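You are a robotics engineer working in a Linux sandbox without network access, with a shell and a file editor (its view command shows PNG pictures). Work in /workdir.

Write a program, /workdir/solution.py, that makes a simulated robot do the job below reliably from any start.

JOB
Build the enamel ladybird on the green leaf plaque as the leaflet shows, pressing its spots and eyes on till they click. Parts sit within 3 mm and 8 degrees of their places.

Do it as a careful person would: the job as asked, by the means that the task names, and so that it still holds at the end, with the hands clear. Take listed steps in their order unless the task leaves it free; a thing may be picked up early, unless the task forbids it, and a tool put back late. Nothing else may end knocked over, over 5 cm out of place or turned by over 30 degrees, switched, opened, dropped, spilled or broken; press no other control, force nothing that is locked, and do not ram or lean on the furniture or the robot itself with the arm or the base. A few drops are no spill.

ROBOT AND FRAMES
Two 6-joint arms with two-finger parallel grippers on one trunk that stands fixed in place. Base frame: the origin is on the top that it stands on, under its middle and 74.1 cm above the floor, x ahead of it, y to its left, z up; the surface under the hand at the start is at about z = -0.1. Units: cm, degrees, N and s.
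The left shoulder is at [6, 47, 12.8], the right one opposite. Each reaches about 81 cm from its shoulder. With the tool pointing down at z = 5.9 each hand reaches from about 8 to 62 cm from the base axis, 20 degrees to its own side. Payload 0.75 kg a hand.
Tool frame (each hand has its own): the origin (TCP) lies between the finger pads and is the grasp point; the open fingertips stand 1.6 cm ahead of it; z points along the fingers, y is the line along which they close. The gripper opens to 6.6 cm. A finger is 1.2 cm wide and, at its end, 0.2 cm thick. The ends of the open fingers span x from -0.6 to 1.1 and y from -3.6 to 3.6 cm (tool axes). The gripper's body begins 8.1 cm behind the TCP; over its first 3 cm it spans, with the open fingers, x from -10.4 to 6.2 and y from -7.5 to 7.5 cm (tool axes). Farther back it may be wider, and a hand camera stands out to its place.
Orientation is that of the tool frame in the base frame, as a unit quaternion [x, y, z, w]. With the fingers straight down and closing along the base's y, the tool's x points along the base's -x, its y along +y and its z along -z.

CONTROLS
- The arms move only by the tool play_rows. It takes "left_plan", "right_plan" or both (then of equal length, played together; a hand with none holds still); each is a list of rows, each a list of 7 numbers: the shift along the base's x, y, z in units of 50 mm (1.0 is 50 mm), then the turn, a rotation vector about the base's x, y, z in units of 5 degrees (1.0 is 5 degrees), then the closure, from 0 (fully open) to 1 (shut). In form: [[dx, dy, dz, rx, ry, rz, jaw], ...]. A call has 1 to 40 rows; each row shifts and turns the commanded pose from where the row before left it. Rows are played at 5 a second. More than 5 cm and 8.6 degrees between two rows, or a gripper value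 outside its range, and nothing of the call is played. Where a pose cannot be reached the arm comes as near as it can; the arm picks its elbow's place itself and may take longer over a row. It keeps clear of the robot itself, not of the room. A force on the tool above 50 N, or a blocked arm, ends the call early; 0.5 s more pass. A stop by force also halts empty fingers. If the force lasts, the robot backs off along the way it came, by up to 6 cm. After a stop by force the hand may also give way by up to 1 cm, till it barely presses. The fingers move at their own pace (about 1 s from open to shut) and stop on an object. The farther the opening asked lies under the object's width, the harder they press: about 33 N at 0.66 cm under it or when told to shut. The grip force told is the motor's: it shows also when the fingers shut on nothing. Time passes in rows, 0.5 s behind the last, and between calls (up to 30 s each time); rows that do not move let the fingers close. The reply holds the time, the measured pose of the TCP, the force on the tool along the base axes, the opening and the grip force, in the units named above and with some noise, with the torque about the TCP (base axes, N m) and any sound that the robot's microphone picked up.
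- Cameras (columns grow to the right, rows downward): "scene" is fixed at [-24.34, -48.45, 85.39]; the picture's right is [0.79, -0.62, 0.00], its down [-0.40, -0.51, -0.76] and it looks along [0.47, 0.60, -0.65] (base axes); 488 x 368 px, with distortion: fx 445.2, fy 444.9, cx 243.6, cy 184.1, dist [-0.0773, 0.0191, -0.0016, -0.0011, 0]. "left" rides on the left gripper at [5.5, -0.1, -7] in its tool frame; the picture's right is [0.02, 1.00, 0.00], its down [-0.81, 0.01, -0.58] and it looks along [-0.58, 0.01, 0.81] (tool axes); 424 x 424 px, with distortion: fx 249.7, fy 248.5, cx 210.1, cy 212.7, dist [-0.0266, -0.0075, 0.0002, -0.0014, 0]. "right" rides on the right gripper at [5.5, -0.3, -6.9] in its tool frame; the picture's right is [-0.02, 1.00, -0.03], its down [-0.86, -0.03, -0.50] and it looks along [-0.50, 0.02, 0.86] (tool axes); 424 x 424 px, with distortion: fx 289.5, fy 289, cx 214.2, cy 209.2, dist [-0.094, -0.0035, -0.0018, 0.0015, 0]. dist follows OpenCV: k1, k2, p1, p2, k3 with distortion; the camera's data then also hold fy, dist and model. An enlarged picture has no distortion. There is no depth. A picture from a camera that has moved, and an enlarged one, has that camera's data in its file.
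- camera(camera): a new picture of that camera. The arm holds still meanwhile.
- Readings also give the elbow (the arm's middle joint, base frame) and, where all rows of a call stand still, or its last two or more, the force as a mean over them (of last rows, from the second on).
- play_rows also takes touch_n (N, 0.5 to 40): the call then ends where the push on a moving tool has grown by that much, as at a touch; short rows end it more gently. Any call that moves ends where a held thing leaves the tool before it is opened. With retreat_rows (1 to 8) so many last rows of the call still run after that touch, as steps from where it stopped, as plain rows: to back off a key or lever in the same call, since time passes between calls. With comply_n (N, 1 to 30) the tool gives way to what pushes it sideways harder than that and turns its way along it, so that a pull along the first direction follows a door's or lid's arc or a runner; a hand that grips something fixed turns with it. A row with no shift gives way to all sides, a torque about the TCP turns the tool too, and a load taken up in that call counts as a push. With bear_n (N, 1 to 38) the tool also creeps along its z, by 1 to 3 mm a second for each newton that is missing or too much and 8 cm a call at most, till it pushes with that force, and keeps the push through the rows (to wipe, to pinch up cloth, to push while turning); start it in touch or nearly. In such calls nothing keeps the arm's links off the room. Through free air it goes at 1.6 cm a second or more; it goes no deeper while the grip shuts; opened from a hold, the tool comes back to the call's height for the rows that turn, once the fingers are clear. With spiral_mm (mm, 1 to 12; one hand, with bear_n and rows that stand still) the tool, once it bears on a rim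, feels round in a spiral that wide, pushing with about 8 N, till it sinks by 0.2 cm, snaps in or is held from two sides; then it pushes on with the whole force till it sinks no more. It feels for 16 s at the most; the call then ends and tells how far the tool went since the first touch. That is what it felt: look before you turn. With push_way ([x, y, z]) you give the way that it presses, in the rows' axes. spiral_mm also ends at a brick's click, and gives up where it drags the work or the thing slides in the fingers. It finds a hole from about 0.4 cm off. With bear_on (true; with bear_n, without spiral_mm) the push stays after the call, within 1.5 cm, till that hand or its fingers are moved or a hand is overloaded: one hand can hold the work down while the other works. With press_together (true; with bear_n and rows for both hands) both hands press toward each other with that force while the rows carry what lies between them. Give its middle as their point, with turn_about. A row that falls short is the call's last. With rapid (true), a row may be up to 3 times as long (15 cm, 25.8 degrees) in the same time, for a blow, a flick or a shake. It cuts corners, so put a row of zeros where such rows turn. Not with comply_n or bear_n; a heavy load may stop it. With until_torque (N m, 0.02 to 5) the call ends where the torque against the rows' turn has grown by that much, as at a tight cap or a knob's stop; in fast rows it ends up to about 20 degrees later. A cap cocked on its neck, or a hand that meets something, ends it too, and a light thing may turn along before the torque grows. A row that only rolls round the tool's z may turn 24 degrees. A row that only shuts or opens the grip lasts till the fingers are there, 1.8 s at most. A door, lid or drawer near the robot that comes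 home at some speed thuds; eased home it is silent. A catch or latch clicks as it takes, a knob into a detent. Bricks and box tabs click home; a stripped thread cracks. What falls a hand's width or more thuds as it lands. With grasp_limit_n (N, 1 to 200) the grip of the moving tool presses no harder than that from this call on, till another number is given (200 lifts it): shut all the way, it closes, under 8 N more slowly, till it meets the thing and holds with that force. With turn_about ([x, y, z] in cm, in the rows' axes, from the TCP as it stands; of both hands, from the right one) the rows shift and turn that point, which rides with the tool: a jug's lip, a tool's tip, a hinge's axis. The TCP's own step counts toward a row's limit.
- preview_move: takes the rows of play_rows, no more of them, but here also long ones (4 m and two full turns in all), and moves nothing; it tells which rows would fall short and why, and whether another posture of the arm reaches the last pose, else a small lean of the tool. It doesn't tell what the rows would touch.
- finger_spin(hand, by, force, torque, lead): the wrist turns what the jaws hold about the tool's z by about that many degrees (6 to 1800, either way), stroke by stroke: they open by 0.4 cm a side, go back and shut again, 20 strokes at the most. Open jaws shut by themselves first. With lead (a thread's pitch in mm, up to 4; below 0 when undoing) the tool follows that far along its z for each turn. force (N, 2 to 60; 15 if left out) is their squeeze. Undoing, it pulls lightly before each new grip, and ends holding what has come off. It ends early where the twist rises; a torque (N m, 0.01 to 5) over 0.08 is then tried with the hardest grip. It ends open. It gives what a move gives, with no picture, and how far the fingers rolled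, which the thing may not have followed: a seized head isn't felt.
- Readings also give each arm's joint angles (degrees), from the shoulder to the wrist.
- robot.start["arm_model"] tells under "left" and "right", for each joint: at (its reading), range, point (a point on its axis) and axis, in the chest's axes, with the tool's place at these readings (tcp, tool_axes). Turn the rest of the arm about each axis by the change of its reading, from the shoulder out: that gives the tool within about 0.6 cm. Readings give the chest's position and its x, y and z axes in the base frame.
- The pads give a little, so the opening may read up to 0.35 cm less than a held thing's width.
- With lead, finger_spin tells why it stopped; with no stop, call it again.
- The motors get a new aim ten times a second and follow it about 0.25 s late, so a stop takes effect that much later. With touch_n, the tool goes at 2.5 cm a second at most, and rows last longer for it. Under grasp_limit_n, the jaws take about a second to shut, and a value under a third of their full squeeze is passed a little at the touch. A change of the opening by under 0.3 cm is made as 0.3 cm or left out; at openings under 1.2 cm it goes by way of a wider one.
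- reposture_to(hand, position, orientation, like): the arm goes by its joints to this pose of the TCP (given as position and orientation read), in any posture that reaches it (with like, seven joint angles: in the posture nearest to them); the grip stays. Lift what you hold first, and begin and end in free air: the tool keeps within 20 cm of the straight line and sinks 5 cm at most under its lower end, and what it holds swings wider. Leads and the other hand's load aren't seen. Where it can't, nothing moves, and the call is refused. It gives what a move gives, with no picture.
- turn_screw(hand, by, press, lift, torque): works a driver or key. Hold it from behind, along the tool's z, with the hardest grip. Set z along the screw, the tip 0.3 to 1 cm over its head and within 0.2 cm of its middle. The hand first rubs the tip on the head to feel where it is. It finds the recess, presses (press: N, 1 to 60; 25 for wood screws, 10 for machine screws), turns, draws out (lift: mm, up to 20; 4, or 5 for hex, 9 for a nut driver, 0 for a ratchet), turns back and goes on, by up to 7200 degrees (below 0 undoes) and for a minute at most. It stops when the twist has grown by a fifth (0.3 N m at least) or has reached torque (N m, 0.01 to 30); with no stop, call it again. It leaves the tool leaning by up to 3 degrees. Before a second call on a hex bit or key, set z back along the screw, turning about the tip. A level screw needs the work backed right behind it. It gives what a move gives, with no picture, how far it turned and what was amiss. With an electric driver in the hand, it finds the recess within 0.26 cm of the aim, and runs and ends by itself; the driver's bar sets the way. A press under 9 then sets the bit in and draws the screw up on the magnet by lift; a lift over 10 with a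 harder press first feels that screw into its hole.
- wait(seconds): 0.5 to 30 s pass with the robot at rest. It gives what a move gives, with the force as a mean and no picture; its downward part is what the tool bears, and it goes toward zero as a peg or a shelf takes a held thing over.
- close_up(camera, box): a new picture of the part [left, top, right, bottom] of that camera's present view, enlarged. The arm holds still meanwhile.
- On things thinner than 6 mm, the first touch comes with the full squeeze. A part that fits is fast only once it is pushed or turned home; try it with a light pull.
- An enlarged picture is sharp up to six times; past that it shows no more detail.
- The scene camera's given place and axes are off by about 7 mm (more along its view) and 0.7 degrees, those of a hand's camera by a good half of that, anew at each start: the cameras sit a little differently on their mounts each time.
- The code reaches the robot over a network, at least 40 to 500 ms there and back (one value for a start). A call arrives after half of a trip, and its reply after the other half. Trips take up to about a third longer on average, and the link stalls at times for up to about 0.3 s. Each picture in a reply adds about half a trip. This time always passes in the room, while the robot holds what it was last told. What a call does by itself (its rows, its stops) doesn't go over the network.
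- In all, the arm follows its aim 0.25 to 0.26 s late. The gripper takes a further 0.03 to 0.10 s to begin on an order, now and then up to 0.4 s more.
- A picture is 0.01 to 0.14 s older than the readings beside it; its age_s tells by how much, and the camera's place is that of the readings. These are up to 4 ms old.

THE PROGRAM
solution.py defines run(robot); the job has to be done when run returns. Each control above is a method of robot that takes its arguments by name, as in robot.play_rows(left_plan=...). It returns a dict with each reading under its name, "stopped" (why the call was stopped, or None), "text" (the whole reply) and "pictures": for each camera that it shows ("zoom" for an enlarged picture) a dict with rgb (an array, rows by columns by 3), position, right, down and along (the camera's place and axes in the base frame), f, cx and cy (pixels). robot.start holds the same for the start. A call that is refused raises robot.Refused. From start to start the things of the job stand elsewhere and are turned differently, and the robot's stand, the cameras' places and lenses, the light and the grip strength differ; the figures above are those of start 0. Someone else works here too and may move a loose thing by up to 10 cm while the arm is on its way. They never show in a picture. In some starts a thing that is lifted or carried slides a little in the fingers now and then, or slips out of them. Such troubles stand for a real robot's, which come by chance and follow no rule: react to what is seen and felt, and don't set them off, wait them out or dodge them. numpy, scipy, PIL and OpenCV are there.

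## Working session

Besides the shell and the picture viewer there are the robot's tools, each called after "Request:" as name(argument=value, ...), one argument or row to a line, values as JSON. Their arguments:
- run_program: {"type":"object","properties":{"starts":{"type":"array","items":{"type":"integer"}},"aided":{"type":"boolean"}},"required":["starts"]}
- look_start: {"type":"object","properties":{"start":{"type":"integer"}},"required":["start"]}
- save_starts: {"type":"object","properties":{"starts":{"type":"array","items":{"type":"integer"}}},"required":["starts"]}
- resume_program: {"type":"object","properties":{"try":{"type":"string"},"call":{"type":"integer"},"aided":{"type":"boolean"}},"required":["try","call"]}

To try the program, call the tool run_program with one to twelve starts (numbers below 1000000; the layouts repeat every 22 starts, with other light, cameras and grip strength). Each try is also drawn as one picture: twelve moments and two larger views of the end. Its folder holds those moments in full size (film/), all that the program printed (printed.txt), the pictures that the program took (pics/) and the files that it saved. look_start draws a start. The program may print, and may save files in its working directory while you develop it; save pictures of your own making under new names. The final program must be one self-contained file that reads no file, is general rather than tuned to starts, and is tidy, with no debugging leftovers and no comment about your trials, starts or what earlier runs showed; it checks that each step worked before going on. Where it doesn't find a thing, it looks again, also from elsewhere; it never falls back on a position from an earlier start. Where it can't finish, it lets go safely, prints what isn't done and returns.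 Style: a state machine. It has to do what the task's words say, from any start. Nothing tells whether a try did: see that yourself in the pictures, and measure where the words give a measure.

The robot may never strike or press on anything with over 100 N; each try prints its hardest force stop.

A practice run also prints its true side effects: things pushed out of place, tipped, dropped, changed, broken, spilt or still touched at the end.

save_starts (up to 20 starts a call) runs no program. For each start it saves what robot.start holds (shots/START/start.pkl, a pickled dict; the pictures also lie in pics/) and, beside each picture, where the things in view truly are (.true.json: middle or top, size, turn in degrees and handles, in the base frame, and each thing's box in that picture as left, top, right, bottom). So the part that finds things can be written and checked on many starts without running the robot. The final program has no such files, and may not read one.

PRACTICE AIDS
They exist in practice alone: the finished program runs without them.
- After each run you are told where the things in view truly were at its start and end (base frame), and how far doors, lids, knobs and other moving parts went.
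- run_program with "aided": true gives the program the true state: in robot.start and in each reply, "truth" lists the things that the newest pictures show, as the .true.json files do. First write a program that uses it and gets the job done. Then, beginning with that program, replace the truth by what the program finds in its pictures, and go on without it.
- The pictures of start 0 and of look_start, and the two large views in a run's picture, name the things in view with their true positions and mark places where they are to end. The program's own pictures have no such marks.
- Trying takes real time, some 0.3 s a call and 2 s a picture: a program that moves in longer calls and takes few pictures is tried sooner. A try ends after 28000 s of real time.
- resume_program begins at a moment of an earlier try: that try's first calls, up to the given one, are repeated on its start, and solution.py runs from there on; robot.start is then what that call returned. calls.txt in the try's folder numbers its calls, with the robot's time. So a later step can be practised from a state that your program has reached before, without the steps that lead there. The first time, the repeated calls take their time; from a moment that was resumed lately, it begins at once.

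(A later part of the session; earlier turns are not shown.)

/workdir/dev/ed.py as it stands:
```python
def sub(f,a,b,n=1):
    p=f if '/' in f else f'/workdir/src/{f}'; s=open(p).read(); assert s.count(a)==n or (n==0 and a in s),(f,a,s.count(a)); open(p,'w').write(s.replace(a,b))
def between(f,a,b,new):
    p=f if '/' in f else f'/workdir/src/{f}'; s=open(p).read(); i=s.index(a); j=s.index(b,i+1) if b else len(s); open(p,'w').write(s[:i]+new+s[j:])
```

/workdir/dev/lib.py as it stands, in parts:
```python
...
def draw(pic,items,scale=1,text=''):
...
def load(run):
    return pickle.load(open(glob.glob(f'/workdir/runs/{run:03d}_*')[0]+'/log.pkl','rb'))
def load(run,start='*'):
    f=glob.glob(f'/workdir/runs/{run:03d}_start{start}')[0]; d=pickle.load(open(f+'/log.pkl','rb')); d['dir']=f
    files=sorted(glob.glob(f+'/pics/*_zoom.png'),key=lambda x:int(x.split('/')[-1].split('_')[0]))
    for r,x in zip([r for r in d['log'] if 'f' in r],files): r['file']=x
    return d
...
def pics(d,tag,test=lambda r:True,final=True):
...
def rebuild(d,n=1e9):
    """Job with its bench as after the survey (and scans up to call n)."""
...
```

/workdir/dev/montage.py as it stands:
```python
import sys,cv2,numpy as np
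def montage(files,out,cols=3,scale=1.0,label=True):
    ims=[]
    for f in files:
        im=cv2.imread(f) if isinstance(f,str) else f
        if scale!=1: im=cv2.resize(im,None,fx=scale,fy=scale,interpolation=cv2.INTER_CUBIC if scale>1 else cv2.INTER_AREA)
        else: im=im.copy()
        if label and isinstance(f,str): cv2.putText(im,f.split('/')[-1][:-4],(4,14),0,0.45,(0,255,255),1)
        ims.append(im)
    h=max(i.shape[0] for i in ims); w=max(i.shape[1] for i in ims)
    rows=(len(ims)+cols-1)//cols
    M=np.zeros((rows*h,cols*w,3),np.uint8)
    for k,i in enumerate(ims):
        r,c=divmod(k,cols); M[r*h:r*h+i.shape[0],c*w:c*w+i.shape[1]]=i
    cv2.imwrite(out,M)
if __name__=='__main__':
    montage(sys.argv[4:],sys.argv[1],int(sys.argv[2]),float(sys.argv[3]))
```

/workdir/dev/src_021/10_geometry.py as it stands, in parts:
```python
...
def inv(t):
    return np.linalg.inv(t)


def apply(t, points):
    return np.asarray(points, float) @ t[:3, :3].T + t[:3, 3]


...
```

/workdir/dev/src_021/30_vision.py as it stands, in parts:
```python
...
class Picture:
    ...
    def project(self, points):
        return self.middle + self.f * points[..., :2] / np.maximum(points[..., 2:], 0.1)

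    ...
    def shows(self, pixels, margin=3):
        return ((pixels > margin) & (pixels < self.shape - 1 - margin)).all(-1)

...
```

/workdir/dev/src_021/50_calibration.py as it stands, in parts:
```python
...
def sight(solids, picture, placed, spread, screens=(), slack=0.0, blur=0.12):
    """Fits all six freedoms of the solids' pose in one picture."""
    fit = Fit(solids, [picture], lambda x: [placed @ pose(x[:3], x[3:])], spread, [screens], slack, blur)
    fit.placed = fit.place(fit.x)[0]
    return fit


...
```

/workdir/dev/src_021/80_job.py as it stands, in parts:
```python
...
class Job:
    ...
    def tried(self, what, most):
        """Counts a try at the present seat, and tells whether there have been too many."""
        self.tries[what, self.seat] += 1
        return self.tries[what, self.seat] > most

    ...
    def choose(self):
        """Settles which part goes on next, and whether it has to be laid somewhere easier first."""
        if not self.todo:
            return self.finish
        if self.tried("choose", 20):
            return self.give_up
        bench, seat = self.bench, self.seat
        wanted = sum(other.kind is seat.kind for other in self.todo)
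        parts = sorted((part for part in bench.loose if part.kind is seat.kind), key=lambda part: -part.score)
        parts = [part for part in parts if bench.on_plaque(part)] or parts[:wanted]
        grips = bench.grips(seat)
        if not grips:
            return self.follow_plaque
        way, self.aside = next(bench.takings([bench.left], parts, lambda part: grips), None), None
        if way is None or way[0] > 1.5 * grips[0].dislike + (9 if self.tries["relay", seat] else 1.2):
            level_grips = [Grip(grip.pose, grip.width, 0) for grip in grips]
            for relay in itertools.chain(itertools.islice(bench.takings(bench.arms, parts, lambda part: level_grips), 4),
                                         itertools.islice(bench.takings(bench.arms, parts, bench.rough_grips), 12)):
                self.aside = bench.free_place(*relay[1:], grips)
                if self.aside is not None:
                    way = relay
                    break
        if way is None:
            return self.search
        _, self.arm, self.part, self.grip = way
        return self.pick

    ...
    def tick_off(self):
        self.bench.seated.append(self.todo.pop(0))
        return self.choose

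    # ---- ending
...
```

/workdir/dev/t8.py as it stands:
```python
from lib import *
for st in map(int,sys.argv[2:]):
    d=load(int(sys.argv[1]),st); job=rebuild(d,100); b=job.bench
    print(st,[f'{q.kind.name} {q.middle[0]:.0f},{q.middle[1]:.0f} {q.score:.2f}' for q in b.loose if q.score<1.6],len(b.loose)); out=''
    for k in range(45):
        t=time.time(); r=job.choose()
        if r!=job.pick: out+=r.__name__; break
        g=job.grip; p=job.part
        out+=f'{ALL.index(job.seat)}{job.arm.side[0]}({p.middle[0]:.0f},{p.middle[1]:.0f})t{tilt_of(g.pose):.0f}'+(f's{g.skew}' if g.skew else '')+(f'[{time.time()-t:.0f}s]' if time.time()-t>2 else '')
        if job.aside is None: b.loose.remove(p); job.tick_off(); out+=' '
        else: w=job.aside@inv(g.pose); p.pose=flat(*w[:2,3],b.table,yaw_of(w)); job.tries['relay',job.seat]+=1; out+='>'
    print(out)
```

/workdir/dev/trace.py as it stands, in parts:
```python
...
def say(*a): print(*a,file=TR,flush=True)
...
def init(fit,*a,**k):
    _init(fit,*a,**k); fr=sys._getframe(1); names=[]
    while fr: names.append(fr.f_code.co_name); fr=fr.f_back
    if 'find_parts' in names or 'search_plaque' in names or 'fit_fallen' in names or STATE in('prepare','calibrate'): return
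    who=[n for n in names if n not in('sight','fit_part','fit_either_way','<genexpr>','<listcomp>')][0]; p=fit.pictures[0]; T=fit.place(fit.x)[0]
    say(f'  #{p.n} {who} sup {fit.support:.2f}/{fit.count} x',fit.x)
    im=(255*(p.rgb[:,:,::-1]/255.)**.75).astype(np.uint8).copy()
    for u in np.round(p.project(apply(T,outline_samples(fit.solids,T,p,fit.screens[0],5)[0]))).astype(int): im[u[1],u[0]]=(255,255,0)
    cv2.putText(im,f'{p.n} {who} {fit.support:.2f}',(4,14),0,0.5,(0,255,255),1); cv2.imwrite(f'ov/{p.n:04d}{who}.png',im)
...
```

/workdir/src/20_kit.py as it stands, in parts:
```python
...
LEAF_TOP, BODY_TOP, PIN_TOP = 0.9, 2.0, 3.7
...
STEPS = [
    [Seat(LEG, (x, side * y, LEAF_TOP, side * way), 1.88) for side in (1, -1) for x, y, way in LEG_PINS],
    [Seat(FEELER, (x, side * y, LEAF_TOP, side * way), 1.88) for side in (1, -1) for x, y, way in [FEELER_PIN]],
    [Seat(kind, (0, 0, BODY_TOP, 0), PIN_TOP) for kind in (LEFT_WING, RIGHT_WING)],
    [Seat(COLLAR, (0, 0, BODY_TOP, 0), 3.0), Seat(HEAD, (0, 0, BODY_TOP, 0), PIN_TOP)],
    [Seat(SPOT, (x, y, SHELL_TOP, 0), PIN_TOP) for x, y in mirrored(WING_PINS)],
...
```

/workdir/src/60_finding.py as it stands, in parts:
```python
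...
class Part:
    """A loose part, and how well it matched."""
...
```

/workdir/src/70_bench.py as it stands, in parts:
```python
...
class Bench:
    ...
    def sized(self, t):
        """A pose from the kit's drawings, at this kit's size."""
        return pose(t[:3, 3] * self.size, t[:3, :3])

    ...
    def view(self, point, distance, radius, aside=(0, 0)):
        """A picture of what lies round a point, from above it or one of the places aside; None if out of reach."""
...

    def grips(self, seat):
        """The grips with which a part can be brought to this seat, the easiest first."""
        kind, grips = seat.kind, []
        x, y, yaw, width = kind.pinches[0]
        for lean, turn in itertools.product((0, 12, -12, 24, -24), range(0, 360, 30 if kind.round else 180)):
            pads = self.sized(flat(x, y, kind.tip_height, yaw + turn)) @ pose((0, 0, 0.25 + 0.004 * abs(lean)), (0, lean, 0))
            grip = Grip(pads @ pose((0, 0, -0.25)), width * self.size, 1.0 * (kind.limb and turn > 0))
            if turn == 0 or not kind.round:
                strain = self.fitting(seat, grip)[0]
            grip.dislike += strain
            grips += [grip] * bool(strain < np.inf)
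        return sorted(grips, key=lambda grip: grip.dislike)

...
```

```bash
cd /workdir/dev && sed -i 's/job=rebuild(d,100)/job=rebuild(d,[r for r in d["log"] if r["state"]=="pick"][0]["n"])/; s/q.score<1.6/q.score<.7/' t8.py && time python3 t8.py 21 118 109
```

```text
118 [] 20
0l(34,40)t0 1l(46,34)t0 2l(36,51)t0 3l(32,44)t0 4l(46,46)t0 5l(35,33)t0 6l(44,39)t0 7l(47,43)t0 8r(28,-4)t0>8l(14,0)t0 9r(22,-12)t0>9l(14,0)t0 10r(45,-8)t12>10l(16,0)t0 11r(33,-14)t0>11l(16,0)t0 12l(25,32)t0 13l(21,39)t0 14l(23,44)t0 15r(46,-18)t0>15l(16,0)t0 16l(41,1)t12>16l(14,12)t0 17r(63,-6)t44>17l(16,0)t0 18l(20,33)t0 19l(49,0)t24>19l(14,12)t0 finish
109 ['eye 34,26 0.62'] 20
0l(37,34)t0 1l(32,45)t0 2l(36,41)t0 3l(48,26)t12 4l(41,44)t0 5l(60,33)t36s-25>5l(14,12)t0 6l(51,32)t0>6l(14,12)t12 search
real	0m10.198s
user	0m10.741s
sys	0m0.166s
```

```bash
cd /workdir/dev && python3 - <<'E'
from ed import *
sub('70_bench.py','''        for lean, turn in itertools.product((0, 12, -12, 24, -24), range(0, 360, 30 if kind.round else 180)):
''','''        for lean, turn in itertools.product(leans, range(0, 360, 30 if kind.round else 180)):
''')
sub('70_bench.py','    def grips(self, seat):','    def grips(self, seat, leans=(0, 12, -12, 24, -24)):')
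sub('80_job.py','''        grips = bench.grips(seat)
''','''        grips = bench.grips(seat) or bench.grips(seat, (34, -34))
''')
sub('80_job.py','''        self.bench.seated.append(self.todo.pop(0))
        return self.choose
''','''        seat = self.todo.pop(0)
        self.bench.seated.append(seat)
        return self.choose if any(seat in step and self.seat in step for step in STEPS) else self.inspect

    def inspect(self):
        """After each of the leaflet's steps, looks whether the parts that only rest on their pins are still there."""
        bench = self.bench
        picture = bench.view(apply(bench.placed, (0, 0, BODY_TOP)), 32, 12.5)
        whole = picture and sight(bench.built, picture, inv(picture.camera) @ bench.placed,
                                  (1, 1, 1, 1, 1, 2), [picture.fingers], 1.0, 0.3)
        for seat in bench.seated if whole and whole.support > 0.5 else ():
            others = [solid for solid in bench.built if solid not in seat.solids]
            fit = sight(seat.solids, picture, whole.placed, [0.03] * 6, [picture.fingers, (others, whole.placed, -0.02)])
            if fit.count > 30 and fit.support < 0.45 and not seat.kind.round and not self.tried("inspect", 2):
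                bench.seated.remove(seat)
                self.todo.insert(0, seat)
                self.part = Part(seat.kind, bench.plaque @ bench.sized(seat.pose), bench.size, 1.0)
                return self.find_fallen
        return self.choose
''')
sub('/workdir/dev/trace.py',"""    say(f'  #{p.n} {who} sup""","""    if who=='inspect' and len(fit.solids)<9: say(f'  #{p.n} inspect1 sup {fit.support:.2f}/{fit.count} x',fit.x); return
    say(f'  #{p.n} {who} sup""")
E
./build.sh && df -h /workdir | tail -1 && du -sh /workdir/runs
```

```text
/dev/vda        252G  5.4G   76G   7% /
3.9G	/workdir/runs
```

Request:
run_program(
  starts=[109,118,127,129,130,132,133,134,136,138,139,150],
)

```text
start 109: the program ran to its end; ended at 2578 s after 1559 calls; force stops 0; side effects: none; picture: runs/022_start109/film.png
truly, at the start (base frame, cm): leaf plaque middle [39.1, 9.7, 1.2], turned -108.0 degrees; ladybird leg middle [31.9, 44.9, 0.0], turned 2.0 degrees; ladybird leg middle [36.1, 41.3, 0.0], turned 25.0 degrees; ladybird leg middle [36.9, 34.4, 0.0], turned 7.0 degrees; ladybird leg middle [48.9, 25.9, 0.0], turned -16.0 degrees; ladybird leg middle [60.7, 33.6, 0.0], turned 10.0 degrees; ladybird leg middle [41.4, 44.3, 0.0], turned 160.0 degrees; ladybird feeler middle [51.4, 32.1, 0.0], turned -156.0 degrees; ladybird feeler middle [36.2, 27.5, 0.0], turned 25.0 degrees; right wing case middle [20.2, -10.4, 0.0], turned -135.0 degrees; left wing case middle [32.1, -19.1, 0.0], turned -103.0 degrees; ladybird collar middle [34.5, -10.5, 0.0], turned 98.0 degrees; ladybird head middle [40.4, -10.0, 0.0], turned 74.0 degrees; ladybird spot middle [21.7, 40.6, 0.1], turned 113.0 degrees; ladybird spot middle [19.8, 30.4, 0.1], turned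 34.0 degrees; ladybird spot middle [40.9, -21.9, 0.1], turned 73.0 degrees
truly, at the end (base frame, cm): leaf plaque middle [38.9, 9.6, 1.2], turned -109.0 degrees; ladybird leg middle [34.4, 16.8, 0.8], turned 101.0 degrees; ladybird leg middle [38.7, 16.5, 0.8], turned 70.0 degrees; ladybird leg middle [42.2, 14.6, 0.8], turned 43.0 degrees; ladybird leg middle [38.4, 3.7, 0.8], turned -81.0 degrees; ladybird leg middle [30.9, 6.6, 0.8], turned -139.0 degrees; ladybird leg middle [34.5, 4.3, 0.8], turned -109.0 degrees; ladybird feeler middle [46.2, 4.7, 0.8], turned -48.0 degrees; ladybird feeler middle [47.6, 9.0, 0.8], turned 9.0 degrees; right wing case middle [34.8, 8.2, 1.9], turned -108.0 degrees; left wing case middle [36.5, 13.3, 1.9], turned -109.0 degrees; ladybird collar middle [41.7, 8.6, 1.9], turned -109.0 degrees; ladybird head middle [44.5, 7.7, 1.9], turned -110.0 degrees; ladybird spot middle [32.9, 13.3, 3.1], turned 152.0 degrees; ladybird spot middle [36.1, 13.0, 3.1], turned 76.0 degrees; ladybird spot middle [31.9, 10.3, 3.1], turned 57.0 degrees
150 search 0; 900 relocate 11; 2279s real

start 118: the program ran to its end; ended at 2340 s after 1786 calls; force stops 0; side effects: none; picture: runs/022_start118/film.png
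truly, at the start (base frame, cm): leaf plaque middle [33.6, 15.1, 1.2], turned -100.0 degrees; ladybird leg middle [45.5, 33.9, -0.1], turned -154.0 degrees; ladybird leg middle [31.1, 44.2, -0.1], turned -14.0 degrees; ladybird leg middle [33.4, 40.1, -0.1], turned 2.0 degrees; ladybird leg middle [44.8, 46.5, -0.1], turned 23.0 degrees; ladybird leg middle [35.2, 50.7, -0.1], turned -9.0 degrees; ladybird leg middle [33.9, 33.1, -0.1], turned 164.0 degrees; ladybird feeler middle [42.9, 38.9, -0.1], turned -171.0 degrees; ladybird feeler middle [45.8, 43.0, -0.1], turned -169.0 degrees; right wing case middle [21.0, -11.7, -0.1], turned -104.0 degrees; left wing case middle [27.5, -3.5, -0.1], turned -88.0 degrees; ladybird collar middle [44.6, -7.7, -0.1], turned -105.0 degrees; ladybird head middle [32.4, -13.7, -0.1], turned -121.0 degrees; ladybird spot middle [20.1, 39.2, 0.1], turned 127.0 degrees; ladybird spot middle [21.9, 44.3, 0.1], turned 91.0 degrees; ladybird spot middle [40.0, 1.6, 0.1], turned 100.0 degrees
truly, at the end (base frame, cm): leaf plaque middle [33.6, 15.1, 1.2], turned -100.0 degrees; ladybird leg middle [34.1, 8.6, 0.8], turned -72.0 degrees; ladybird leg middle [36.1, 21.0, 0.8], turned 52.0 degrees; ladybird leg middle [32.1, 22.4, 0.8], turned 80.0 degrees; ladybird leg middle [29.8, 8.7, 0.8], turned -100.0 degrees; ladybird leg middle [27.5, 22.0, 0.8], turned 110.0 degrees; ladybird leg middle [25.5, 10.6, 0.8], turned -129.0 degrees; ladybird feeler middle [42.9, 15.9, 0.8], turned 18.0 degrees; ladybird feeler middle [42.1, 11.2, 0.8], turned -37.0 degrees; right wing case middle [29.5, 12.8, 1.9], turned -100.0 degrees; left wing case middle [30.4, 18.5, 1.9], turned -100.0 degrees; ladybird collar middle [36.7, 14.5, 1.9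], turned -100.0 degrees; ladybird head middle [39.8, 14.0, 1.9], turned -100.0 degrees; ladybird spot middle [30.1, 18.2, 3.2], turned 158.0 degrees; ladybird spot middle [26.6, 18.0, 3.2], turned 30.0 degrees; ladybird spot middle [29.2, 13.3, 3.2], turned 69.0 degrees
842 relocate 10; 1029 press_top 12; 1098 press_top 13; 1168 press_top 14; 1290 press_top 15; 1435 press_top 16; 1554 press_top 17; 1623 press_top 18; 1757 press_top 19; 2361s real

start 127: the program ran to its end; ended at 2052 s after 1567 calls; force stops 0; side effects: none; picture: runs/022_start127/film.png
truly, at the start (base frame, cm): leaf plaque middle [37.6, 13.1, 1.4], turned -86.0 degrees; ladybird leg middle [35.8, 45.9, 0.0], turned -14.0 degrees; ladybird leg middle [33.5, 38.8, 0.0], turned 0.0 degrees; ladybird leg middle [32.1, 33.2, 0.0], turned -14.0 degrees; ladybird leg middle [45.9, 41.8, 0.0], turned 30.0 degrees; ladybird leg middle [47.9, 27.1, 0.0], turned -13.0 degrees; ladybird leg middle [35.2, 28.6, 0.0], turned -14.0 degrees; ladybird feeler middle [41.4, 34.3, 0.0], turned -20.0 degrees; ladybird feeler middle [52.7, 36.5, 0.0], turned 0.0 degrees; right wing case middle [17.6, -16.9, 0.0], turned -85.0 degrees; left wing case middle [30.3, -5.4, 0.0], turned -86.0 degrees; ladybird collar middle [41.9, -12.3, 0.0], turned -143.0 degrees; ladybird head middle [34.3, -21.1, 0.0], turned -77.0 degrees; ladybird spot middle [20.6, 45.1, 0.2], turned 76.0 degrees; ladybird spot middle [19.8, 32.6, 0.2], turned 65.0 degrees; ladybird spot middle [26.6, 36.2, 0.2], turned 47.0 degrees
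truly, at the end (base frame, cm): leaf plaque middle [37.6, 13.2, 1.4], turned -87.0 degrees; ladybird leg middle [38.7, 19.7, 0.9], turned 66.0 degrees; ladybird leg middle [35.2, 6.0, 0.9], turned -86.0 degrees; ladybird leg middle [39.5, 6.9, 0.9], turned -59.0 degrees; ladybird leg middle [29.9, 18.7, 0.9], turned 124.0 degrees; ladybird leg middle [30.6, 6.9, 0.9], turned -117.0 degrees; ladybird leg middle [34.4, 20.1, 0.9], turned 94.0 degrees; ladybird feeler middle [46.9, 11.3, 0.9], turned -25.0 degrees; ladybird feeler middle [46.7, 16.2, 0.9], turned 31.0 degrees; right wing case middle [34.0, 10.0, 2.1], turned -87.0 degrees; left wing case middle [33.6, 16.0, 2.1], turned -87.0 degrees; ladybird collar middle [40.9, 13.4, 2.1], turned -87.0 degrees; ladybird head middle [44.0, 13.5, 2.1], turned -86.0 degrees; ladybird spot middle [37.3, 11.2, 3.4], turned 69.0 degrees; ladybird spot middle [29.9, 14.5, 3.4], turned 69.0 degrees; ladybird spot middle [37.0, 15.2, 3.4], turned 20.0 degrees
STOP 708 stopped in row 8 (left hand): the held thing left the tool; the commanded pose is now the measured one
708 lost 9; 708 find_fallen 9; STOP 1304 stopped in row 9 (left hand): the held thing left the tool; the commanded pose is now the measured one
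1305 lost 17; 1305 find_fallen 17; 1859s real

start 129: the program ran to its end; ended at 2035 s after 1590 calls; force stops 0; side effects: none; picture: runs/022_start129/film.png
truly, at the start (base frame, cm): leaf plaque middle [35.3, 9.9, 1.3], turned -106.0 degrees; ladybird leg middle [37.0, 44.1, -0.1], turned -39.0 degrees; ladybird leg middle [37.3, 37.9, -0.1], turned 2.0 degrees; ladybird leg middle [22.6, 26.2, -0.1], turned 16.0 degrees; ladybird leg middle [55.7, 39.4, -0.1], turned -27.0 degrees; ladybird leg middle [52.4, 35.3, -0.1], turned 7.0 degrees; ladybird leg middle [44.0, 31.8, -0.1], turned -13.0 degrees; ladybird feeler middle [35.8, 28.3, -0.1], turned -37.0 degrees; ladybird feeler middle [45.3, 27.5, -0.1], turned 13.0 degrees; right wing case middle [22.7, -8.8, 0.0], turned -110.0 degrees; left wing case middle [29.3, -18.8, 0.0], turned -127.0 degrees; ladybird collar middle [33.6, -10.7, 0.0], turned -101.0 degrees; ladybird head middle [40.6, -23.3, 0.0], turned -123.0 degrees; ladybird spot middle [26.6, 44.5, 0.1], turned 69.0 degrees; ladybird spot middle [16.1, 35.4, 0.1], turned 62.0 degrees; ladybird spot middle [47.8, -23.1, 0.1], turned 91.0 degrees
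truly, at the end (base frame, cm): leaf plaque middle [35.2, 10.0, 1.3], turned -106.0 degrees; ladybird leg middle [38.2, 15.3, 0.8], turned 46.0 degrees; ladybird leg middle [34.5, 17.0, 0.8], turned 74.0 degrees; ladybird leg middle [35.0, 3.9, 0.8], turned -78.0 degrees; ladybird leg middle [27.1, 6.5, 0.8], turned -136.0 degrees; ladybird leg middle [31.0, 4.3, 0.8], turned -106.0 degrees; ladybird leg middle [30.1, 17.2, 0.8], turned 104.0 degrees; ladybird feeler middle [44.1, 9.9, 0.8], turned 12.0 degrees; ladybird feeler middle [42.9, 5.4, 0.8], turned -44.0 degrees; right wing case middle [31.0, 8.3, 1.9], turned -106.0 degrees; left wing case middle [32.6, 13.7, 1.9], turned -106.0 degrees; ladybird collar middle [38.1, 9.2, 1.9], turned -106.0 degrees; ladybird head middle [40.9, 8.3, 1.9], turned -106.0 degrees; ladybird spot middle [32.2, 13.3, 3.1], turned 53.0 degrees; ladybird spot middle [30.9, 8.8, 3.1], turned 45.0 degrees; ladybird spot middle [28.9, 13.5, 3.1], turned 16.0 degrees
1411 press_top 18; 1530 press_top 19; 1563 press_top 19; 2140s real

start 130: the program ran to its end; ended at 2333 s after 1502 calls; force stops 0; side effects: none; picture: runs/022_start130/film.png
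truly, at the start (base frame, cm): leaf plaque middle [36.2, 15.8, 1.7], turned -88.0 degrees; ladybird leg middle [29.8, 48.2, 0.3], turned 30.0 degrees; ladybird leg middle [31.4, 43.3, 0.3], turned -8.0 degrees; ladybird leg middle [30.1, 38.4, 0.3], turned 23.0 degrees; ladybird leg middle [45.2, 48.5, 0.3], turned -7.0 degrees; ladybird leg middle [44.3, 41.4, 0.3], turned 2.0 degrees; ladybird leg middle [40.7, 37.2, 0.3], turned 5.0 degrees; ladybird feeler middle [32.2, 34.6, 0.3], turned -12.0 degrees; ladybird feeler middle [42.9, 31.1, 0.3], turned -1.0 degrees; right wing case middle [26.0, -15.4, 0.4], turned -81.0 degrees; left wing case middle [27.8, -3.2, 0.4], turned -74.0 degrees; ladybird collar middle [38.2, -20.8, 0.4], turned 94.0 degrees; ladybird head middle [38.5, -9.5, 0.4], turned 95.0 degrees; ladybird spot middle [17.9, 38.4, 0.5], turned 68.0 degrees; ladybird spot middle [18.7, 43.7, 0.5], turned 65.0 degrees; ladybird spot middle [48.3, -10.1, 0.5], turned 106.0 degrees
truly, at the end (base frame, cm): leaf plaque middle [36.2, 15.8, 1.7], turned -88.0 degrees; ladybird leg middle [33.1, 22.8, 1.3], turned 93.0 degrees; ladybird leg middle [37.4, 22.3, 1.3], turned 64.0 degrees; ladybird leg middle [28.5, 21.5, 1.3], turned 123.0 degrees; ladybird leg middle [38.0, 9.6, 1.3], turned -59.0 degrees; ladybird leg middle [29.1, 9.6, 1.3], turned -118.0 degrees; ladybird leg middle [33.7, 8.7, 1.3], turned -87.0 degrees; ladybird feeler middle [45.4, 18.7, 1.3], turned 32.0 degrees; ladybird feeler middle [45.6, 13.7, 1.3], turned -26.0 degrees; right wing case middle [32.5, 12.7, 2.4], turned -88.0 degrees; left wing case middle [32.2, 18.6, 2.4], turned -87.0 degrees; ladybird collar middle [39.5, 15.9, 2.4], turned -88.0 degrees; ladybird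 head middle [42.6, 16.1, 2.4], turned -88.0 degrees; ladybird spot middle [28.6, 13.8, 3.8], turned 42.0 degrees; ladybird spot middle [35.8, 13.8, 3.8], turned 37.0 degrees; ladybird spot middle [32.2, 13.1, 3.8], turned -12.0 degrees
2077s real

start 132: the program ran to its end; ended at 2055 s after 1323 calls; force stops 0; side effects: none; picture: runs/022_start132/film.png
truly, at the start (base frame, cm): leaf plaque middle [41.1, 14.8, 1.7], turned -86.0 degrees; ladybird leg middle [47.4, 52.4, 0.4], turned -4.0 degrees; ladybird leg middle [41.1, 45.9, 0.4], turned -7.0 degrees; ladybird leg middle [40.8, 42.4, 0.4], turned -4.0 degrees; ladybird leg middle [58.3, 48.4, 0.4], turned -27.0 degrees; ladybird leg middle [55.8, 38.5, 0.4], turned 12.0 degrees; ladybird leg middle [42.8, 35.2, 0.4], turned -18.0 degrees; ladybird feeler middle [35.5, 33.6, 0.4], turned -30.0 degrees; ladybird feeler middle [49.7, 32.4, 0.4], turned -7.0 degrees; right wing case middle [21.5, -10.8, 0.4], turned -97.0 degrees; left wing case middle [28.4, 0.6, 0.4], turned -98.0 degrees; ladybird collar middle [44.3, -2.8, 0.4], turned -97.0 degrees; ladybird head middle [32.9, -8.8, 0.4], turned -79.0 degrees; ladybird spot middle [45.0, -13.6, 0.6], turned 66.0 degrees; ladybird spot middle [16.7, 38.9, 0.6], turned 86.0 degrees; ladybird spot middle [41.7, 28.5, 0.6], turned 65.0 degrees
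truly, at the end (base frame, cm): leaf plaque middle [41.1, 14.8, 1.7], turned -86.0 degrees; ladybird leg middle [39.0, 8.2, 1.2], turned -86.0 degrees; ladybird leg middle [38.2, 21.1, 1.2], turned 93.0 degrees; ladybird leg middle [42.9, 9.1, 1.2], turned -58.0 degrees; ladybird leg middle [34.8, 8.9, 1.2], turned -116.0 degrees; ladybird leg middle [34.0, 19.7, 1.2], turned 124.0 degrees; ladybird leg middle [42.1, 20.6, 1.2], turned 66.0 degrees; ladybird feeler middle [49.7, 13.1, 1.2], turned -24.0 degrees; ladybird feeler middle [49.3, 17.7, 1.2], turned 32.0 degrees; right wing case middle [37.9, 11.8, 2.3], turned -86.0 degrees; left wing case middle [37.5, 17.2, 2.3], turned -86.0 degrees; ladybird collar middle [44.0, 15.0, 2.3], turned -86.0 degrees; ladybird head middle [46.9, 15.2, 2.3], turned -85.0 degrees; ladybird spot middle [34.3, 12.7, 3.5], turned -109.0 degrees; ladybird spot middle [16.7, 38.9, 0.6], turned 86.0 degrees; ladybird spot middle [40.6, 16.6, 3.5], turned 42.0 degrees
1248 search 17; 1279 search 17; 1299 search 17; 1321 search 17; 1321 give_up 17; Not done: 1 x spot still to be fitted.
Not done: 2 x eye still to be fitted.
1674s real

start 133: the program ran to its end; ended at 2700 s after 1682 calls; force stops 0; side effects: none; picture: runs/022_start133/film.png
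truly, at the start (base frame, cm): leaf plaque middle [36.3, 17.1, 1.1], turned -95.0 degrees; ladybird leg middle [39.1, 54.2, -0.3], turned -9.0 degrees; ladybird leg middle [34.6, 48.6, -0.3], turned -3.0 degrees; ladybird leg middle [39.8, 40.0, -0.3], turned -5.0 degrees; ladybird leg middle [51.8, 48.6, -0.3], turned 19.0 degrees; ladybird leg middle [45.5, 46.7, -0.3], turned -41.0 degrees; ladybird leg middle [47.6, 41.0, -0.3], turned -6.0 degrees; ladybird feeler middle [39.4, 33.8, -0.3], turned 21.0 degrees; ladybird feeler middle [49.4, 35.2, -0.3], turned -16.0 degrees; right wing case middle [30.3, -3.1, -0.3], turned 95.0 degrees; left wing case middle [29.4, -13.5, -0.3], turned 88.0 degrees; ladybird collar middle [42.3, -5.3, -0.3], turned -64.0 degrees; ladybird head middle [40.8, -16.1, -0.3], turned -65.0 degrees; ladybird spot middle [23.9, 54.6, -0.1], turned 68.0 degrees; ladybird spot middle [25.6, 46.1, -0.1], turned 54.0 degrees; ladybird spot middle [49.8, -13.5, -0.1], turned 99.0 degrees
truly, at the end (base frame, cm): leaf plaque middle [36.3, 17.1, 1.1], turned -95.0 degrees; ladybird leg middle [34.1, 24.4, 0.6], turned 85.0 degrees; ladybird leg middle [38.3, 23.4, 0.6], turned 57.0 degrees; ladybird leg middle [29.4, 23.6, 0.6], turned 116.0 degrees; ladybird leg middle [28.5, 11.8, 0.6], turned -125.0 degrees; ladybird leg middle [33.0, 10.3, 0.6], turned -95.0 degrees; ladybird leg middle [37.3, 10.6, 0.6], turned -68.0 degrees; ladybird feeler middle [45.7, 18.8, 0.6], turned 23.0 degrees; ladybird feeler middle [45.3, 13.9, 0.6], turned -33.0 degrees; right wing case middle [32.2, 14.5, 1.8], turned -95.0 degrees; left wing case middle [32.7, 20.4, 1.8], turned -95.0 degrees; ladybird collar middle [39.5, 16.8, 1.8], turned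 -95.0 degrees; ladybird head middle [42.6, 16.6, 1.8], turned -95.0 degrees; ladybird spot middle [28.9, 19.5, 3.1], turned 2.0 degrees; ladybird spot middle [32.4, 20.0, 3.1], turned 37.0 degrees; ladybird spot middle [28.6, 16.0, 3.1], turned 35.0 degrees
155 relocate 0; 1016 press_top 12; 1095 press_top 13; 1254 press_top 15; 1533 press_top 18; 1654 press_top 19; 2790s real

start 134: the program ran to its end; ended at 2247 s after 1642 calls; force stops 0; side effects: none; picture: runs/022_start134/film.png
truly, at the start (base frame, cm): leaf plaque middle [41.0, 14.4, 1.9], turned -87.0 degrees; ladybird leg middle [51.6, 31.2, 0.5], turned 161.0 degrees; ladybird leg middle [38.2, 47.5, 0.5], turned 8.0 degrees; ladybird leg middle [40.6, 42.4, 0.5], turned 13.0 degrees; ladybird leg middle [56.0, 44.4, 0.5], turned -21.0 degrees; ladybird leg middle [49.3, 40.8, 0.5], turned -12.0 degrees; ladybird leg middle [53.9, 36.6, 0.5], turned 9.0 degrees; ladybird feeler middle [38.3, 35.6, 0.5], turned -28.0 degrees; ladybird feeler middle [41.0, 51.6, 0.5], turned -179.0 degrees; right wing case middle [26.0, -3.3, 0.6], turned -103.0 degrees; left wing case middle [31.8, -13.7, 0.6], turned -95.0 degrees; ladybird collar middle [43.9, -4.9, 0.6], turned -88.0 degrees; ladybird head middle [36.6, -4.2, 0.6], turned -122.0 degrees; ladybird spot middle [26.2, 44.5, 0.7], turned 109.0 degrees; ladybird spot middle [26.1, 36.0, 0.7], turned 84.0 degrees; ladybird spot middle [33.0, 42.8, 0.7], turned 76.0 degrees
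truly, at the end (base frame, cm): leaf plaque middle [34.5, 12.3, 1.9], turned -100.0 degrees; ladybird leg middle [30.8, 5.9, 1.4], turned -99.0 degrees; ladybird leg middle [37.2, 18.2, 1.4], turned 53.0 degrees; ladybird leg middle [33.1, 19.6, 1.4], turned 80.0 degrees; ladybird leg middle [28.4, 19.3, 1.4], turned 110.0 degrees; ladybird leg middle [35.1, 5.9, 1.4], turned -71.0 degrees; ladybird leg middle [26.5, 7.8, 1.4], turned -129.0 degrees; ladybird feeler middle [43.9, 13.2, 1.4], turned 20.0 degrees; ladybird feeler middle [43.1, 8.5, 1.4], turned -37.0 degrees; right wing case middle [30.3, 10.0, 2.6], turned -99.0 degrees; left wing case middle [31.4, 15.8, 2.6], turned -99.0 degrees; ladybird collar middle [37.8, 11.8, 2.6], turned -100.0 degrees; ladybird head middle [40.7, 11.3, 2.6], turned -98.0 degrees; ladybird spot middle [27.5, 15.2, 3.9], turned 67.0 degrees; ladybird spot middle [34.5, 14.3, 3.9], turned 34.0 degrees; ladybird spot middle [31.0, 15.4, 3.9], turned 31.0 degrees
253 relocate 2; 264 find_fallen 2; STOP 367 stopped in row 7 (left hand): the held thing left the tool; the commanded pose is now the measured one
519 follow_plaque 5; 1038 press_top 12; 1102 press_top 13; 1174 press_top 14; 1285 relocate 16; 1466 press_top 17; 2436s real

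start 136: the program ran to its end; ended at 2138 s after 1398 calls; force stops 0; side effects: none; picture: runs/022_start136/film.png
truly, at the start (base frame, cm): leaf plaque middle [29.2, 19.1, 0.8], turned -78.0 degrees; ladybird leg middle [26.7, 55.2, -0.5], turned 3.0 degrees; ladybird leg middle [28.7, 49.7, -0.5], turned 25.0 degrees; ladybird leg middle [27.0, 42.0, -0.5], turned -23.0 degrees; ladybird leg middle [40.8, 54.5, -0.5], turned -7.0 degrees; ladybird leg middle [39.1, 50.5, -0.5], turned 18.0 degrees; ladybird leg middle [39.5, 44.0, -0.5], turned -10.0 degrees; ladybird feeler middle [32.0, -10.8, -0.5], turned -66.0 degrees; ladybird feeler middle [39.8, 40.8, -0.5], turned -2.0 degrees; right wing case middle [22.2, -10.6, -0.4], turned -76.0 degrees; left wing case middle [16.8, 4.3, -0.4], turned -80.0 degrees; ladybird collar middle [30.8, 3.1, -0.4], turned -123.0 degrees; ladybird head middle [30.8, 36.5, -0.4], turned -19.0 degrees; ladybird spot middle [21.2, 54.3, -0.3], turned 88.0 degrees; ladybird spot middle [22.6, 39.8, -0.3], turned 73.0 degrees; ladybird spot middle [49.7, -11.5, -0.3], turned 65.0 degrees
truly, at the end (base frame, cm): leaf plaque middle [29.1, 19.3, 0.8], turned -79.0 degrees; ladybird leg middle [21.5, 23.3, 0.4], turned 130.0 degrees; ladybird leg middle [29.4, 25.2, 0.4], turned 73.0 degrees; ladybird leg middle [27.9, 12.5, 0.4], turned -79.0 degrees; ladybird leg middle [25.4, 25.1, 0.4], turned 100.0 degrees; ladybird leg middle [31.6, 13.9, 0.4], turned -51.0 degrees; ladybird leg middle [23.5, 12.7, 0.4], turned -110.0 degrees; ladybird feeler middle [37.8, 18.7, 0.4], turned -18.0 degrees; ladybird feeler middle [37.0, 23.1, 0.4], turned 40.0 degrees; right wing case middle [26.2,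 15.9, 1.5], turned -79.0 degrees; left wing case middle [25.2, 21.3, 1.5], turned -79.0 degrees; ladybird collar middle [32.0, 19.9, 1.5], turned -79.0 degrees; ladybird head middle [34.8, 20.4, 1.5], turned -78.0 degrees; ladybird spot middle [25.0, 20.8, 2.7], turned 67.0 degrees; ladybird spot middle [28.4, 21.0, 2.7], turned 85.0 degrees; ladybird spot middle [29.1, 17.4, 2.7], turned 15.0 degrees
2035s real

start 138: the program ran to its end; ended at 2343 s after 1596 calls; force stops 0; side effects: none; picture: runs/022_start138/film.png
truly, at the start (base frame, cm): leaf plaque middle [26.7, 13.7, 1.2], turned -87.0 degrees; ladybird leg middle [20.5, 45.7, -0.1], turned -21.0 degrees; ladybird leg middle [22.2, 41.4, -0.1], turned 12.0 degrees; ladybird leg middle [24.9, 38.3, -0.1], turned -7.0 degrees; ladybird leg middle [31.3, 47.9, -0.1], turned -6.0 degrees; ladybird leg middle [37.7, 43.9, -0.1], turned 20.0 degrees; ladybird leg middle [37.9, 38.5, -0.1], turned 10.0 degrees; ladybird feeler middle [30.8, 28.9, -0.1], turned 4.0 degrees; ladybird feeler middle [34.8, 33.8, -0.1], turned -2.0 degrees; right wing case middle [13.9, -4.0, -0.1], turned -65.0 degrees; left wing case middle [22.1, -15.1, -0.1], turned -87.0 degrees; ladybird collar middle [36.5, -6.4, -0.1], turned -99.0 degrees; ladybird head middle [32.5, -19.3, -0.1], turned -120.0 degrees; ladybird spot middle [46.8, -10.2, 0.1], turned 108.0 degrees; ladybird spot middle [36.4, -15.2, 0.1], turned 105.0 degrees; ladybird spot middle [8.9, 31.3, 0.1], turned 65.0 degrees
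truly, at the end (base frame, cm): leaf plaque middle [26.7, 13.7, 1.2], turned -87.0 degrees; ladybird leg middle [20.1, 7.8, 0.8], turned -118.0 degrees; ladybird leg middle [24.5, 6.9, 0.8], turned -87.0 degrees; ladybird leg middle [28.5, 7.8, 0.8], turned -59.0 degrees; ladybird leg middle [23.8, 20.1, 0.8], turned 93.0 degrees; ladybird leg middle [27.8, 19.7, 0.8], turned 65.0 degrees; ladybird leg middle [19.5, 18.9, 0.8], turned 123.0 degrees; ladybird feeler middle [35.2, 16.4, 0.8], turned 31.0 degrees; ladybird feeler middle [35.5, 11.9, 0.8], turned -24.0 degrees; right wing case middle [23.3, 10.7, 1.8], turned -87.0 degrees; left wing case middle [23.0, 16.2, 1.8], turned -87.0 degrees; ladybird collar middle [29.8, 13.8, 1.8], turned -87.0 degrees; ladybird head middle [32.7, 14.0, 1.8], turned -87.0 degrees; ladybird spot middle [26.4, 11.8, 3.1], turned 79.0 degrees; ladybird spot middle [22.7, 15.8, 3.1], turned 68.0 degrees; ladybird spot middle [19.5, 14.9, 3.1], turned 39.0 degrees
149 search 0; 1023 relocate 13; 2211s real

start 139: the program ran to its end; ended at 2472 s after 1623 calls; force stops 0; side effects: none; picture: runs/022_start139/film.png
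truly, at the start (base frame, cm): leaf plaque middle [35.5, 18.5, 1.5], turned -114.0 degrees; ladybird leg middle [38.9, 50.8, 0.1], turned 4.0 degrees; ladybird leg middle [39.0, 45.2, 0.1], turned -31.0 degrees; ladybird leg middle [37.5, 39.2, 0.1], turned -11.0 degrees; ladybird leg middle [48.6, 45.7, 0.1], turned -7.0 degrees; ladybird leg middle [58.0, 41.7, 0.1], turned -3.0 degrees; ladybird leg middle [47.5, 39.7, 0.1], turned -23.0 degrees; ladybird feeler middle [33.3, 34.7, 0.1], turned -24.0 degrees; ladybird feeler middle [52.5, 33.0, 0.1], turned 21.0 degrees; right wing case middle [22.8, 2.1, 0.2], turned 89.0 degrees; left wing case middle [25.5, -10.9, 0.2], turned 75.0 degrees; ladybird collar middle [44.4, -3.0, 0.2], turned -87.0 degrees; ladybird head middle [34.9, -17.2, 0.2], turned -98.0 degrees; ladybird spot middle [42.7, -17.2, 0.3], turned 43.0 degrees; ladybird spot middle [20.2, 36.1, 0.3], turned 80.0 degrees; ladybird spot middle [35.5, -1.9, 0.3], turned 67.0 degrees
truly, at the end (base frame, cm): leaf plaque middle [35.5, 18.6, 1.5], turned -114.0 degrees; ladybird leg middle [34.3, 12.0, 1.1], turned -86.0 degrees; ladybird leg middle [29.9, 13.1, 1.1], turned -114.0 degrees; ladybird leg middle [31.1, 27.1, 1.1], turned 96.0 degrees; ladybird leg middle [35.9, 26.3, 1.1], turned 66.0 degrees; ladybird leg middle [26.2, 16.1, 1.1], turned -143.0 degrees; ladybird leg middle [39.6, 23.8, 1.1], turned 39.0 degrees; ladybird feeler middle [43.1, 12.4, 1.1], turned -53.0 degrees; ladybird feeler middle [45.2, 17.0, 1.1], turned 3.0 degrees; right wing case middle [30.7, 17.4, 2.3], turned -114.0 degrees; left wing case middle [33.2, 22.9, 2.3], turned -115.0 degrees; ladybird collar middle [38.6, 17.2, 2.3], turned -114.0 degrees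; ladybird head middle [41.5, 15.9, 2.3], turned -114.0 degrees; ladybird spot middle [29.2, 23.4, 3.6], turned 20.0 degrees; ladybird spot middle [32.7, 22.6, 3.6], turned 83.0 degrees; ladybird spot middle [27.7, 20.1, 3.6], turned -133.0 degrees
886 press_top 12; 957 press_top 13; 1068 press_top 14; 1178 press_top 15; 1300 press_top 16; 1414 press_top 17; 1484 press_top 18; 1597 press_top 19; 2705s real

start 150: the program ran to its end; ended at 2319 s after 1453 calls; force stops 0; side effects: none; picture: runs/022_start150/film.png
truly, at the start (base frame, cm): leaf plaque middle [39.1, 12.2, 1.2], turned -74.0 degrees; ladybird leg middle [39.0, 47.3, -0.1], turned 29.0 degrees; ladybird leg middle [58.6, 35.2, -0.1], turned -156.0 degrees; ladybird leg middle [38.0, 28.5, -0.1], turned -10.0 degrees; ladybird leg middle [46.9, 28.4, -0.1], turned 164.0 degrees; ladybird leg middle [52.2, 41.3, -0.1], turned -37.0 degrees; ladybird leg middle [47.8, 33.7, -0.1], turned -11.0 degrees; ladybird feeler middle [36.0, 37.4, -0.1], turned -2.0 degrees; ladybird feeler middle [40.2, 40.4, -0.1], turned -4.0 degrees; right wing case middle [24.7, -19.9, 0.0], turned -97.0 degrees; left wing case middle [25.5, -3.1, 0.0], turned -61.0 degrees; ladybird collar middle [33.5, -10.6, 0.0], turned -125.0 degrees; ladybird head middle [34.2, -19.0, 0.0], turned -97.0 degrees; ladybird spot middle [24.2, 40.1, 0.1], turned 49.0 degrees; ladybird spot middle [28.6, 37.1, 0.1], turned 67.0 degrees; ladybird spot middle [60.2, -14.1, 0.1], turned 62.0 degrees
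truly, at the end (base frame, cm): leaf plaque middle [38.6, 12.6, 1.2], turned -75.0 degrees; ladybird leg middle [30.9, 16.0, 0.8], turned 134.0 degrees; ladybird leg middle [33.8, 5.7, 0.8], turned -104.0 degrees; ladybird leg middle [34.6, 18.1, 0.8], turned 105.0 degrees; ladybird leg middle [38.0, 5.8, 0.8], turned -75.0 degrees; ladybird leg middle [38.5, 18.5, 0.8], turned 78.0 degrees; ladybird leg middle [41.5, 7.4, 0.8], turned -47.0 degrees; ladybird feeler middle [47.3, 12.7, 0.8], turned -13.0 degrees; ladybird feeler middle [46.1, 17.0, 0.8], turned 44.0 degrees; right wing case middle [36.0, 9.1, 1.8], turned -75.0 degrees; left wing case middle [34.6, 14.3, 1.8], turned -75.0 degrees; ladybird collar middle [41.5, 13.4, 1.8], turned -73.0 degrees; ladybird head middle [44.2, 14.2, 1.8], turned -75.0 degrees; ladybird spot middle [32.5, 9.3, 3.0], turned -130.0 degrees; ladybird spot middle [34.5, 13.8, 3.0], turned 32.0 degrees; ladybird spot middle [37.8, 14.3, 3.0], turned 25.0 degrees
2398s real
```

```bash
cd /workdir/dev; python3 stat.py 22 'inspect|scan|fitted|check|loose' | cut -c1-200; cd ../runs/022_start132; grep -A1 -E "survey|search" trace.txt | cut -c1-500; grep -E "^   [0-9] \[" trace.txt | cut -c1-600
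```

```text
109 fits 20 wiggles 1 snaps 28 32 28 28 32 20 8 8
118 fits 20 wiggles 2 snaps 24 28 32 28 24 20 36 24
127 fits 20 wiggles 0 snaps 8 12 12 8 12 12 24 28
129 fits 20 wiggles 0 snaps 8 8 8 16 8 8 32 28
130 fits 20 wiggles 0 snaps 16 16 16 24 28 24 32 24
132 fits 17 wiggles 0 snaps 8 8 8 8 8
133 fits 20 wiggles 0 snaps 32 20 12 36 32 12 32 16
134 fits 21 wiggles 0 snaps 20 32 28 24 32 32 20 12
136 fits 20 wiggles 0 snaps 12 12 12 24 12 16 12 24
138 fits 20 wiggles 0 snaps 16 8 12 12 8 12 12 20
139 fits 20 wiggles 0 snaps 32 36 32 36 28 32 12 24
150 fits 20 wiggles 0 snaps 20 28 28 28 0 32 16 28
_sight_loose collar 72 med 0.94 low 0.78:134#855 0.83:132#741 |x|max [0.21 0.24 0.09 0.45]
_sight_loose eye 108 med 0.99 low 0.85:130#1439 0.86:136#1335 |x|max [0.21 0.2  0.14]
_sight_loose feeler 84 med 0.89 low 0.78:136#481 0.78:136#514 |x|max [0.23 0.21 0.06 1.6 ]
_sight_loose head 72 med 0.96 low 0.89:139#790 0.9:118#904 |x|max [0.22 0.15 0.17 0.34]
_sight_loose leg 238 med 0.9 low 0.0:133#156 0.0:134#254 |x|max [0.25 0.3  0.06 2.65]
_sight_loose spot 350 med 0.86 low 0.13:138#1024 0.26:134#1286 |x|max [1.19 0.77 0.13]
_sight_loose wing case 132 med 0.99 low 0.94:139#543 0.94:136#619 |x|max [0.28 0.2  0.16 2.19]
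check collar 12 med 0.92 low 0.87:129#814 0.9:109#875 |x|max [0.03 0.04 0.17 0.86 2.32 1.17]
check eye 31 med 1.0 low 0.97:118#1758 0.97:139#1598 |x|max [0.07 0.04 0.2  0.64 0.63 1.  ]
check feeler 24 med 0.88 low 0.79:150#548 0.8:109#608 |x|max [0.07 0.08 0.16 3.2  1.38 1.6 ]
check head 12 med 0.94 low 0.85:109#992 0.91:138#919 |x|max [0.06 0.08 0.42 2.77 1.45 0.9 ]
check leg 72 med 0.9 low 0.65:139#342 0.78:150#292 |x|max [0.08 0.06 0.24 4.56 2.4  1.23]
check spot 90 med 0.86 low 0.77:118#1582 0.79:118#1436 |x|max [0.08 0.05 0.23 1.41 1.64 1.72]
check wing case 24 med 0.98 low 0.92:150#727 0.94:150#656 |x|max [0.05 0.04 0.12 1.68 0.86 0.61]
fitted collar 24 med 0.88 low 0.78:138#802 0.81:130#762 |x|max [0.08 0.05 0.08 0.17 0.61 0.53]
fitted eye 44 med 0.92 low 0.87:118#1607 0.87:118#1603 |x|max [0.11 0.05 0.06 0.38 1.03 0.  ]
fitted feeler 48 med 0.91 low 0.79:139#459 0.85:118#553 |x|max [0.09 0.05 0.04 0.26 0.93 0.31]
fitted head 24 med 0.94 low 0.9:139#818 0.91:127#929 |x|max [0.04 0.06 0.05 0.59 0.76 0.75]
fitted leg 145 med 0.89 low 0.73:150#276 0.74:150#272 |x|max [0.16 0.06 0.04 0.28 1.33 0.5 ]
fitted spot 142 med 0.88 low 0.8:130#984 0.8:132#961 |x|max [0.14 0.06 0.05 0.51 1.11 0.  ]
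fitted wing case 48 med 0.96 low 0.91:150#627 0.91:150#706 |x|max [0.08 0.07 0.11 0.31 0.95 1.18]
inspect collar 12 med 0.88 low 0.87:134#837 0.87:150#729 |x|max [0.07 0.08 0.08 0.51 0.56 0.37]
inspect eye 22 med 0.86 low 0.82:134#1496 0.82:134#1641 |x|max [0.08 0.12 0.12 0.38 0.36 0.31]
inspect feeler 12 med 0.91 low 0.84:134#553 0.86:150#498 |x|max [0.08 0.07 0.1  0.57 0.47 0.39]
inspect spot 12 med 0.87 low 0.81:134#991 0.86:118#982 |x|max [0.06 0.07 0.15 0.35 0.34 0.43]
inspect wing case 12 med 0.89 low 0.86:134#658 0.88:129#526 |x|max [0.07 0.1  0.06 0.57 0.53 0.5 ]
inspect1 collar 120 med 0.84 low 0.56:118#776 0.62:129#730 |x|max [0.08 0.06 0.02 0.   0.   0.01]
inspect1 eye 418 med 0.85 low 0.0:109#1558 0.51:138#1430 |x|max [0.1  0.08 0.02 0.   0.   0.02]
inspect1 feeler 72 med 0.85 low 0.59:134#553 0.6:134#553 |x|max [0.04 0.04 0.01 0.   0.   0.01]
inspect1 spot 144 med 0.84 low 0.0:109#994 0.0:150#892 |x|max [0.07 0.06 0.02 0.   0.   0.01]
inspect1 wing case 96 med 0.84 low 0.66:150#593 0.67:136#558 |x|max [0.07 0.03 0.01 0.   0.   0.01]
scan collar 1 med 0.94 low 0.94:118#852 |x|max [0.12 0.03 0.05 0.06]
scan head 1 med 0.97 low 0.97:109#908 |x|max [0.04 0.02 0.01 0.73]
[53] 74s survey (0, 'leg')
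  #76 scan sup 0.92/142 x [ 0.07  0.09 -0.  ]
--
[1248] 1546s search (17, 'spot')
  #1255 scan sup 0.40/139 x [-0.31 -0.02  0.  ]
--
[1279] 1598s search (17, 'spot')
  #1300 scan sup 0.86/140 x [0.   0.01 0.  ]
--
[1299] 1640s search (17, 'spot')
  #1318 scan sup 0.87/140 x [ 0.1   0.02 -0.  ]
--
[1321] 1670s search (17, 'spot')
   2 ['eye 27,44 0.96', 'eye 38,-5 0.96', 'spot 17,39 0.87']
   2 ['collar 44,-2 0.91', 'eye 27,44 0.96', 'eye 38,-5 0.96', 'feeler 35,34 0.80', 'feeler 50,33 0.93', 'head 33,-9 0.87', 'left wing case 28,1 0.98', 'leg 47,53 0.81', 'leg 41,43 0.84', 'leg 41,46 0.90', 'leg 58,49 0.85', 'leg 56,39 0.93', 'leg 43,36 0.93', 'right wing case 22,-11 0.96', 'spot 17,39 0.92', 'spot 27,37 0.94', 'spot 42,29 0.95', 'spot 41,-13 0.91', 'spot 51,-3 0.98', 'spot 45,-13 0.91']
   2 ['eye 27,44 0.96', 'eye 38,-5 0.96', 'spot 17,39 0.86']
   2 ['eye 27,44 0.96', 'eye 38,-5 0.96', 'spot 17,39 0.86']
   2 ['eye 27,44 0.96', 'eye 38,-5 0.96', 'spot 17,39 0.87']
   2 ['eye 27,44 0.96', 'eye 38,-5 0.96', 'spot 17,39 0.87']Traceback (most recent call last):
  File "/workdir/dev/stat.py", line 16, in <module>
    s=np.array([a[0] for a in v]); X=np.array([a[1] for a in v]); o=np.argsort(s)
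                                     ~~~~~~~~^^^^^^^^^^^^^^^^^^^
ValueError: setting an array element with a sequence. The requested array has an inhomogeneous shape after 1 dimensions. The detected shape was (385,) + inhomogeneous part.
```

```bash
cd /workdir/dev && sed -i 's/X=np.array(\[a\[1\] for a in v\])/X=np.array([np.resize(a[1],len(v[0][1])) for a in v])/' stat.py; python3 - <<'E'
from lib import *
d=load(22,132); P=pics(d,'view',lambda r:r['state']=='search')
ims=[]
job=rebuild(d); b=job.bench
for p in P:
    q=apply(inv(p.camera),[16.7,38.9,0]); u=p.project(q)
    if q[2]>0 and p.shows(u,40): ims.append(draw(p,[(b.fixed[2:4],inv(p.camera))],text=str(p.n)))
print(len(ims),b.table,b.size,b.left.chain.shoulder,[(q.kind.name,q.middle) for q in b.loose])
montage(ims[:6],'/workdir/view/m.png',3)
E
```

```text
6 -0.10530055243054257 0.9615265940599554 [ 6.01 47.   12.8 ] [('eye', array([27.333, 43.537,  0.51 ])), ('eye', array([37.669, -4.904,  0.501]))]
```

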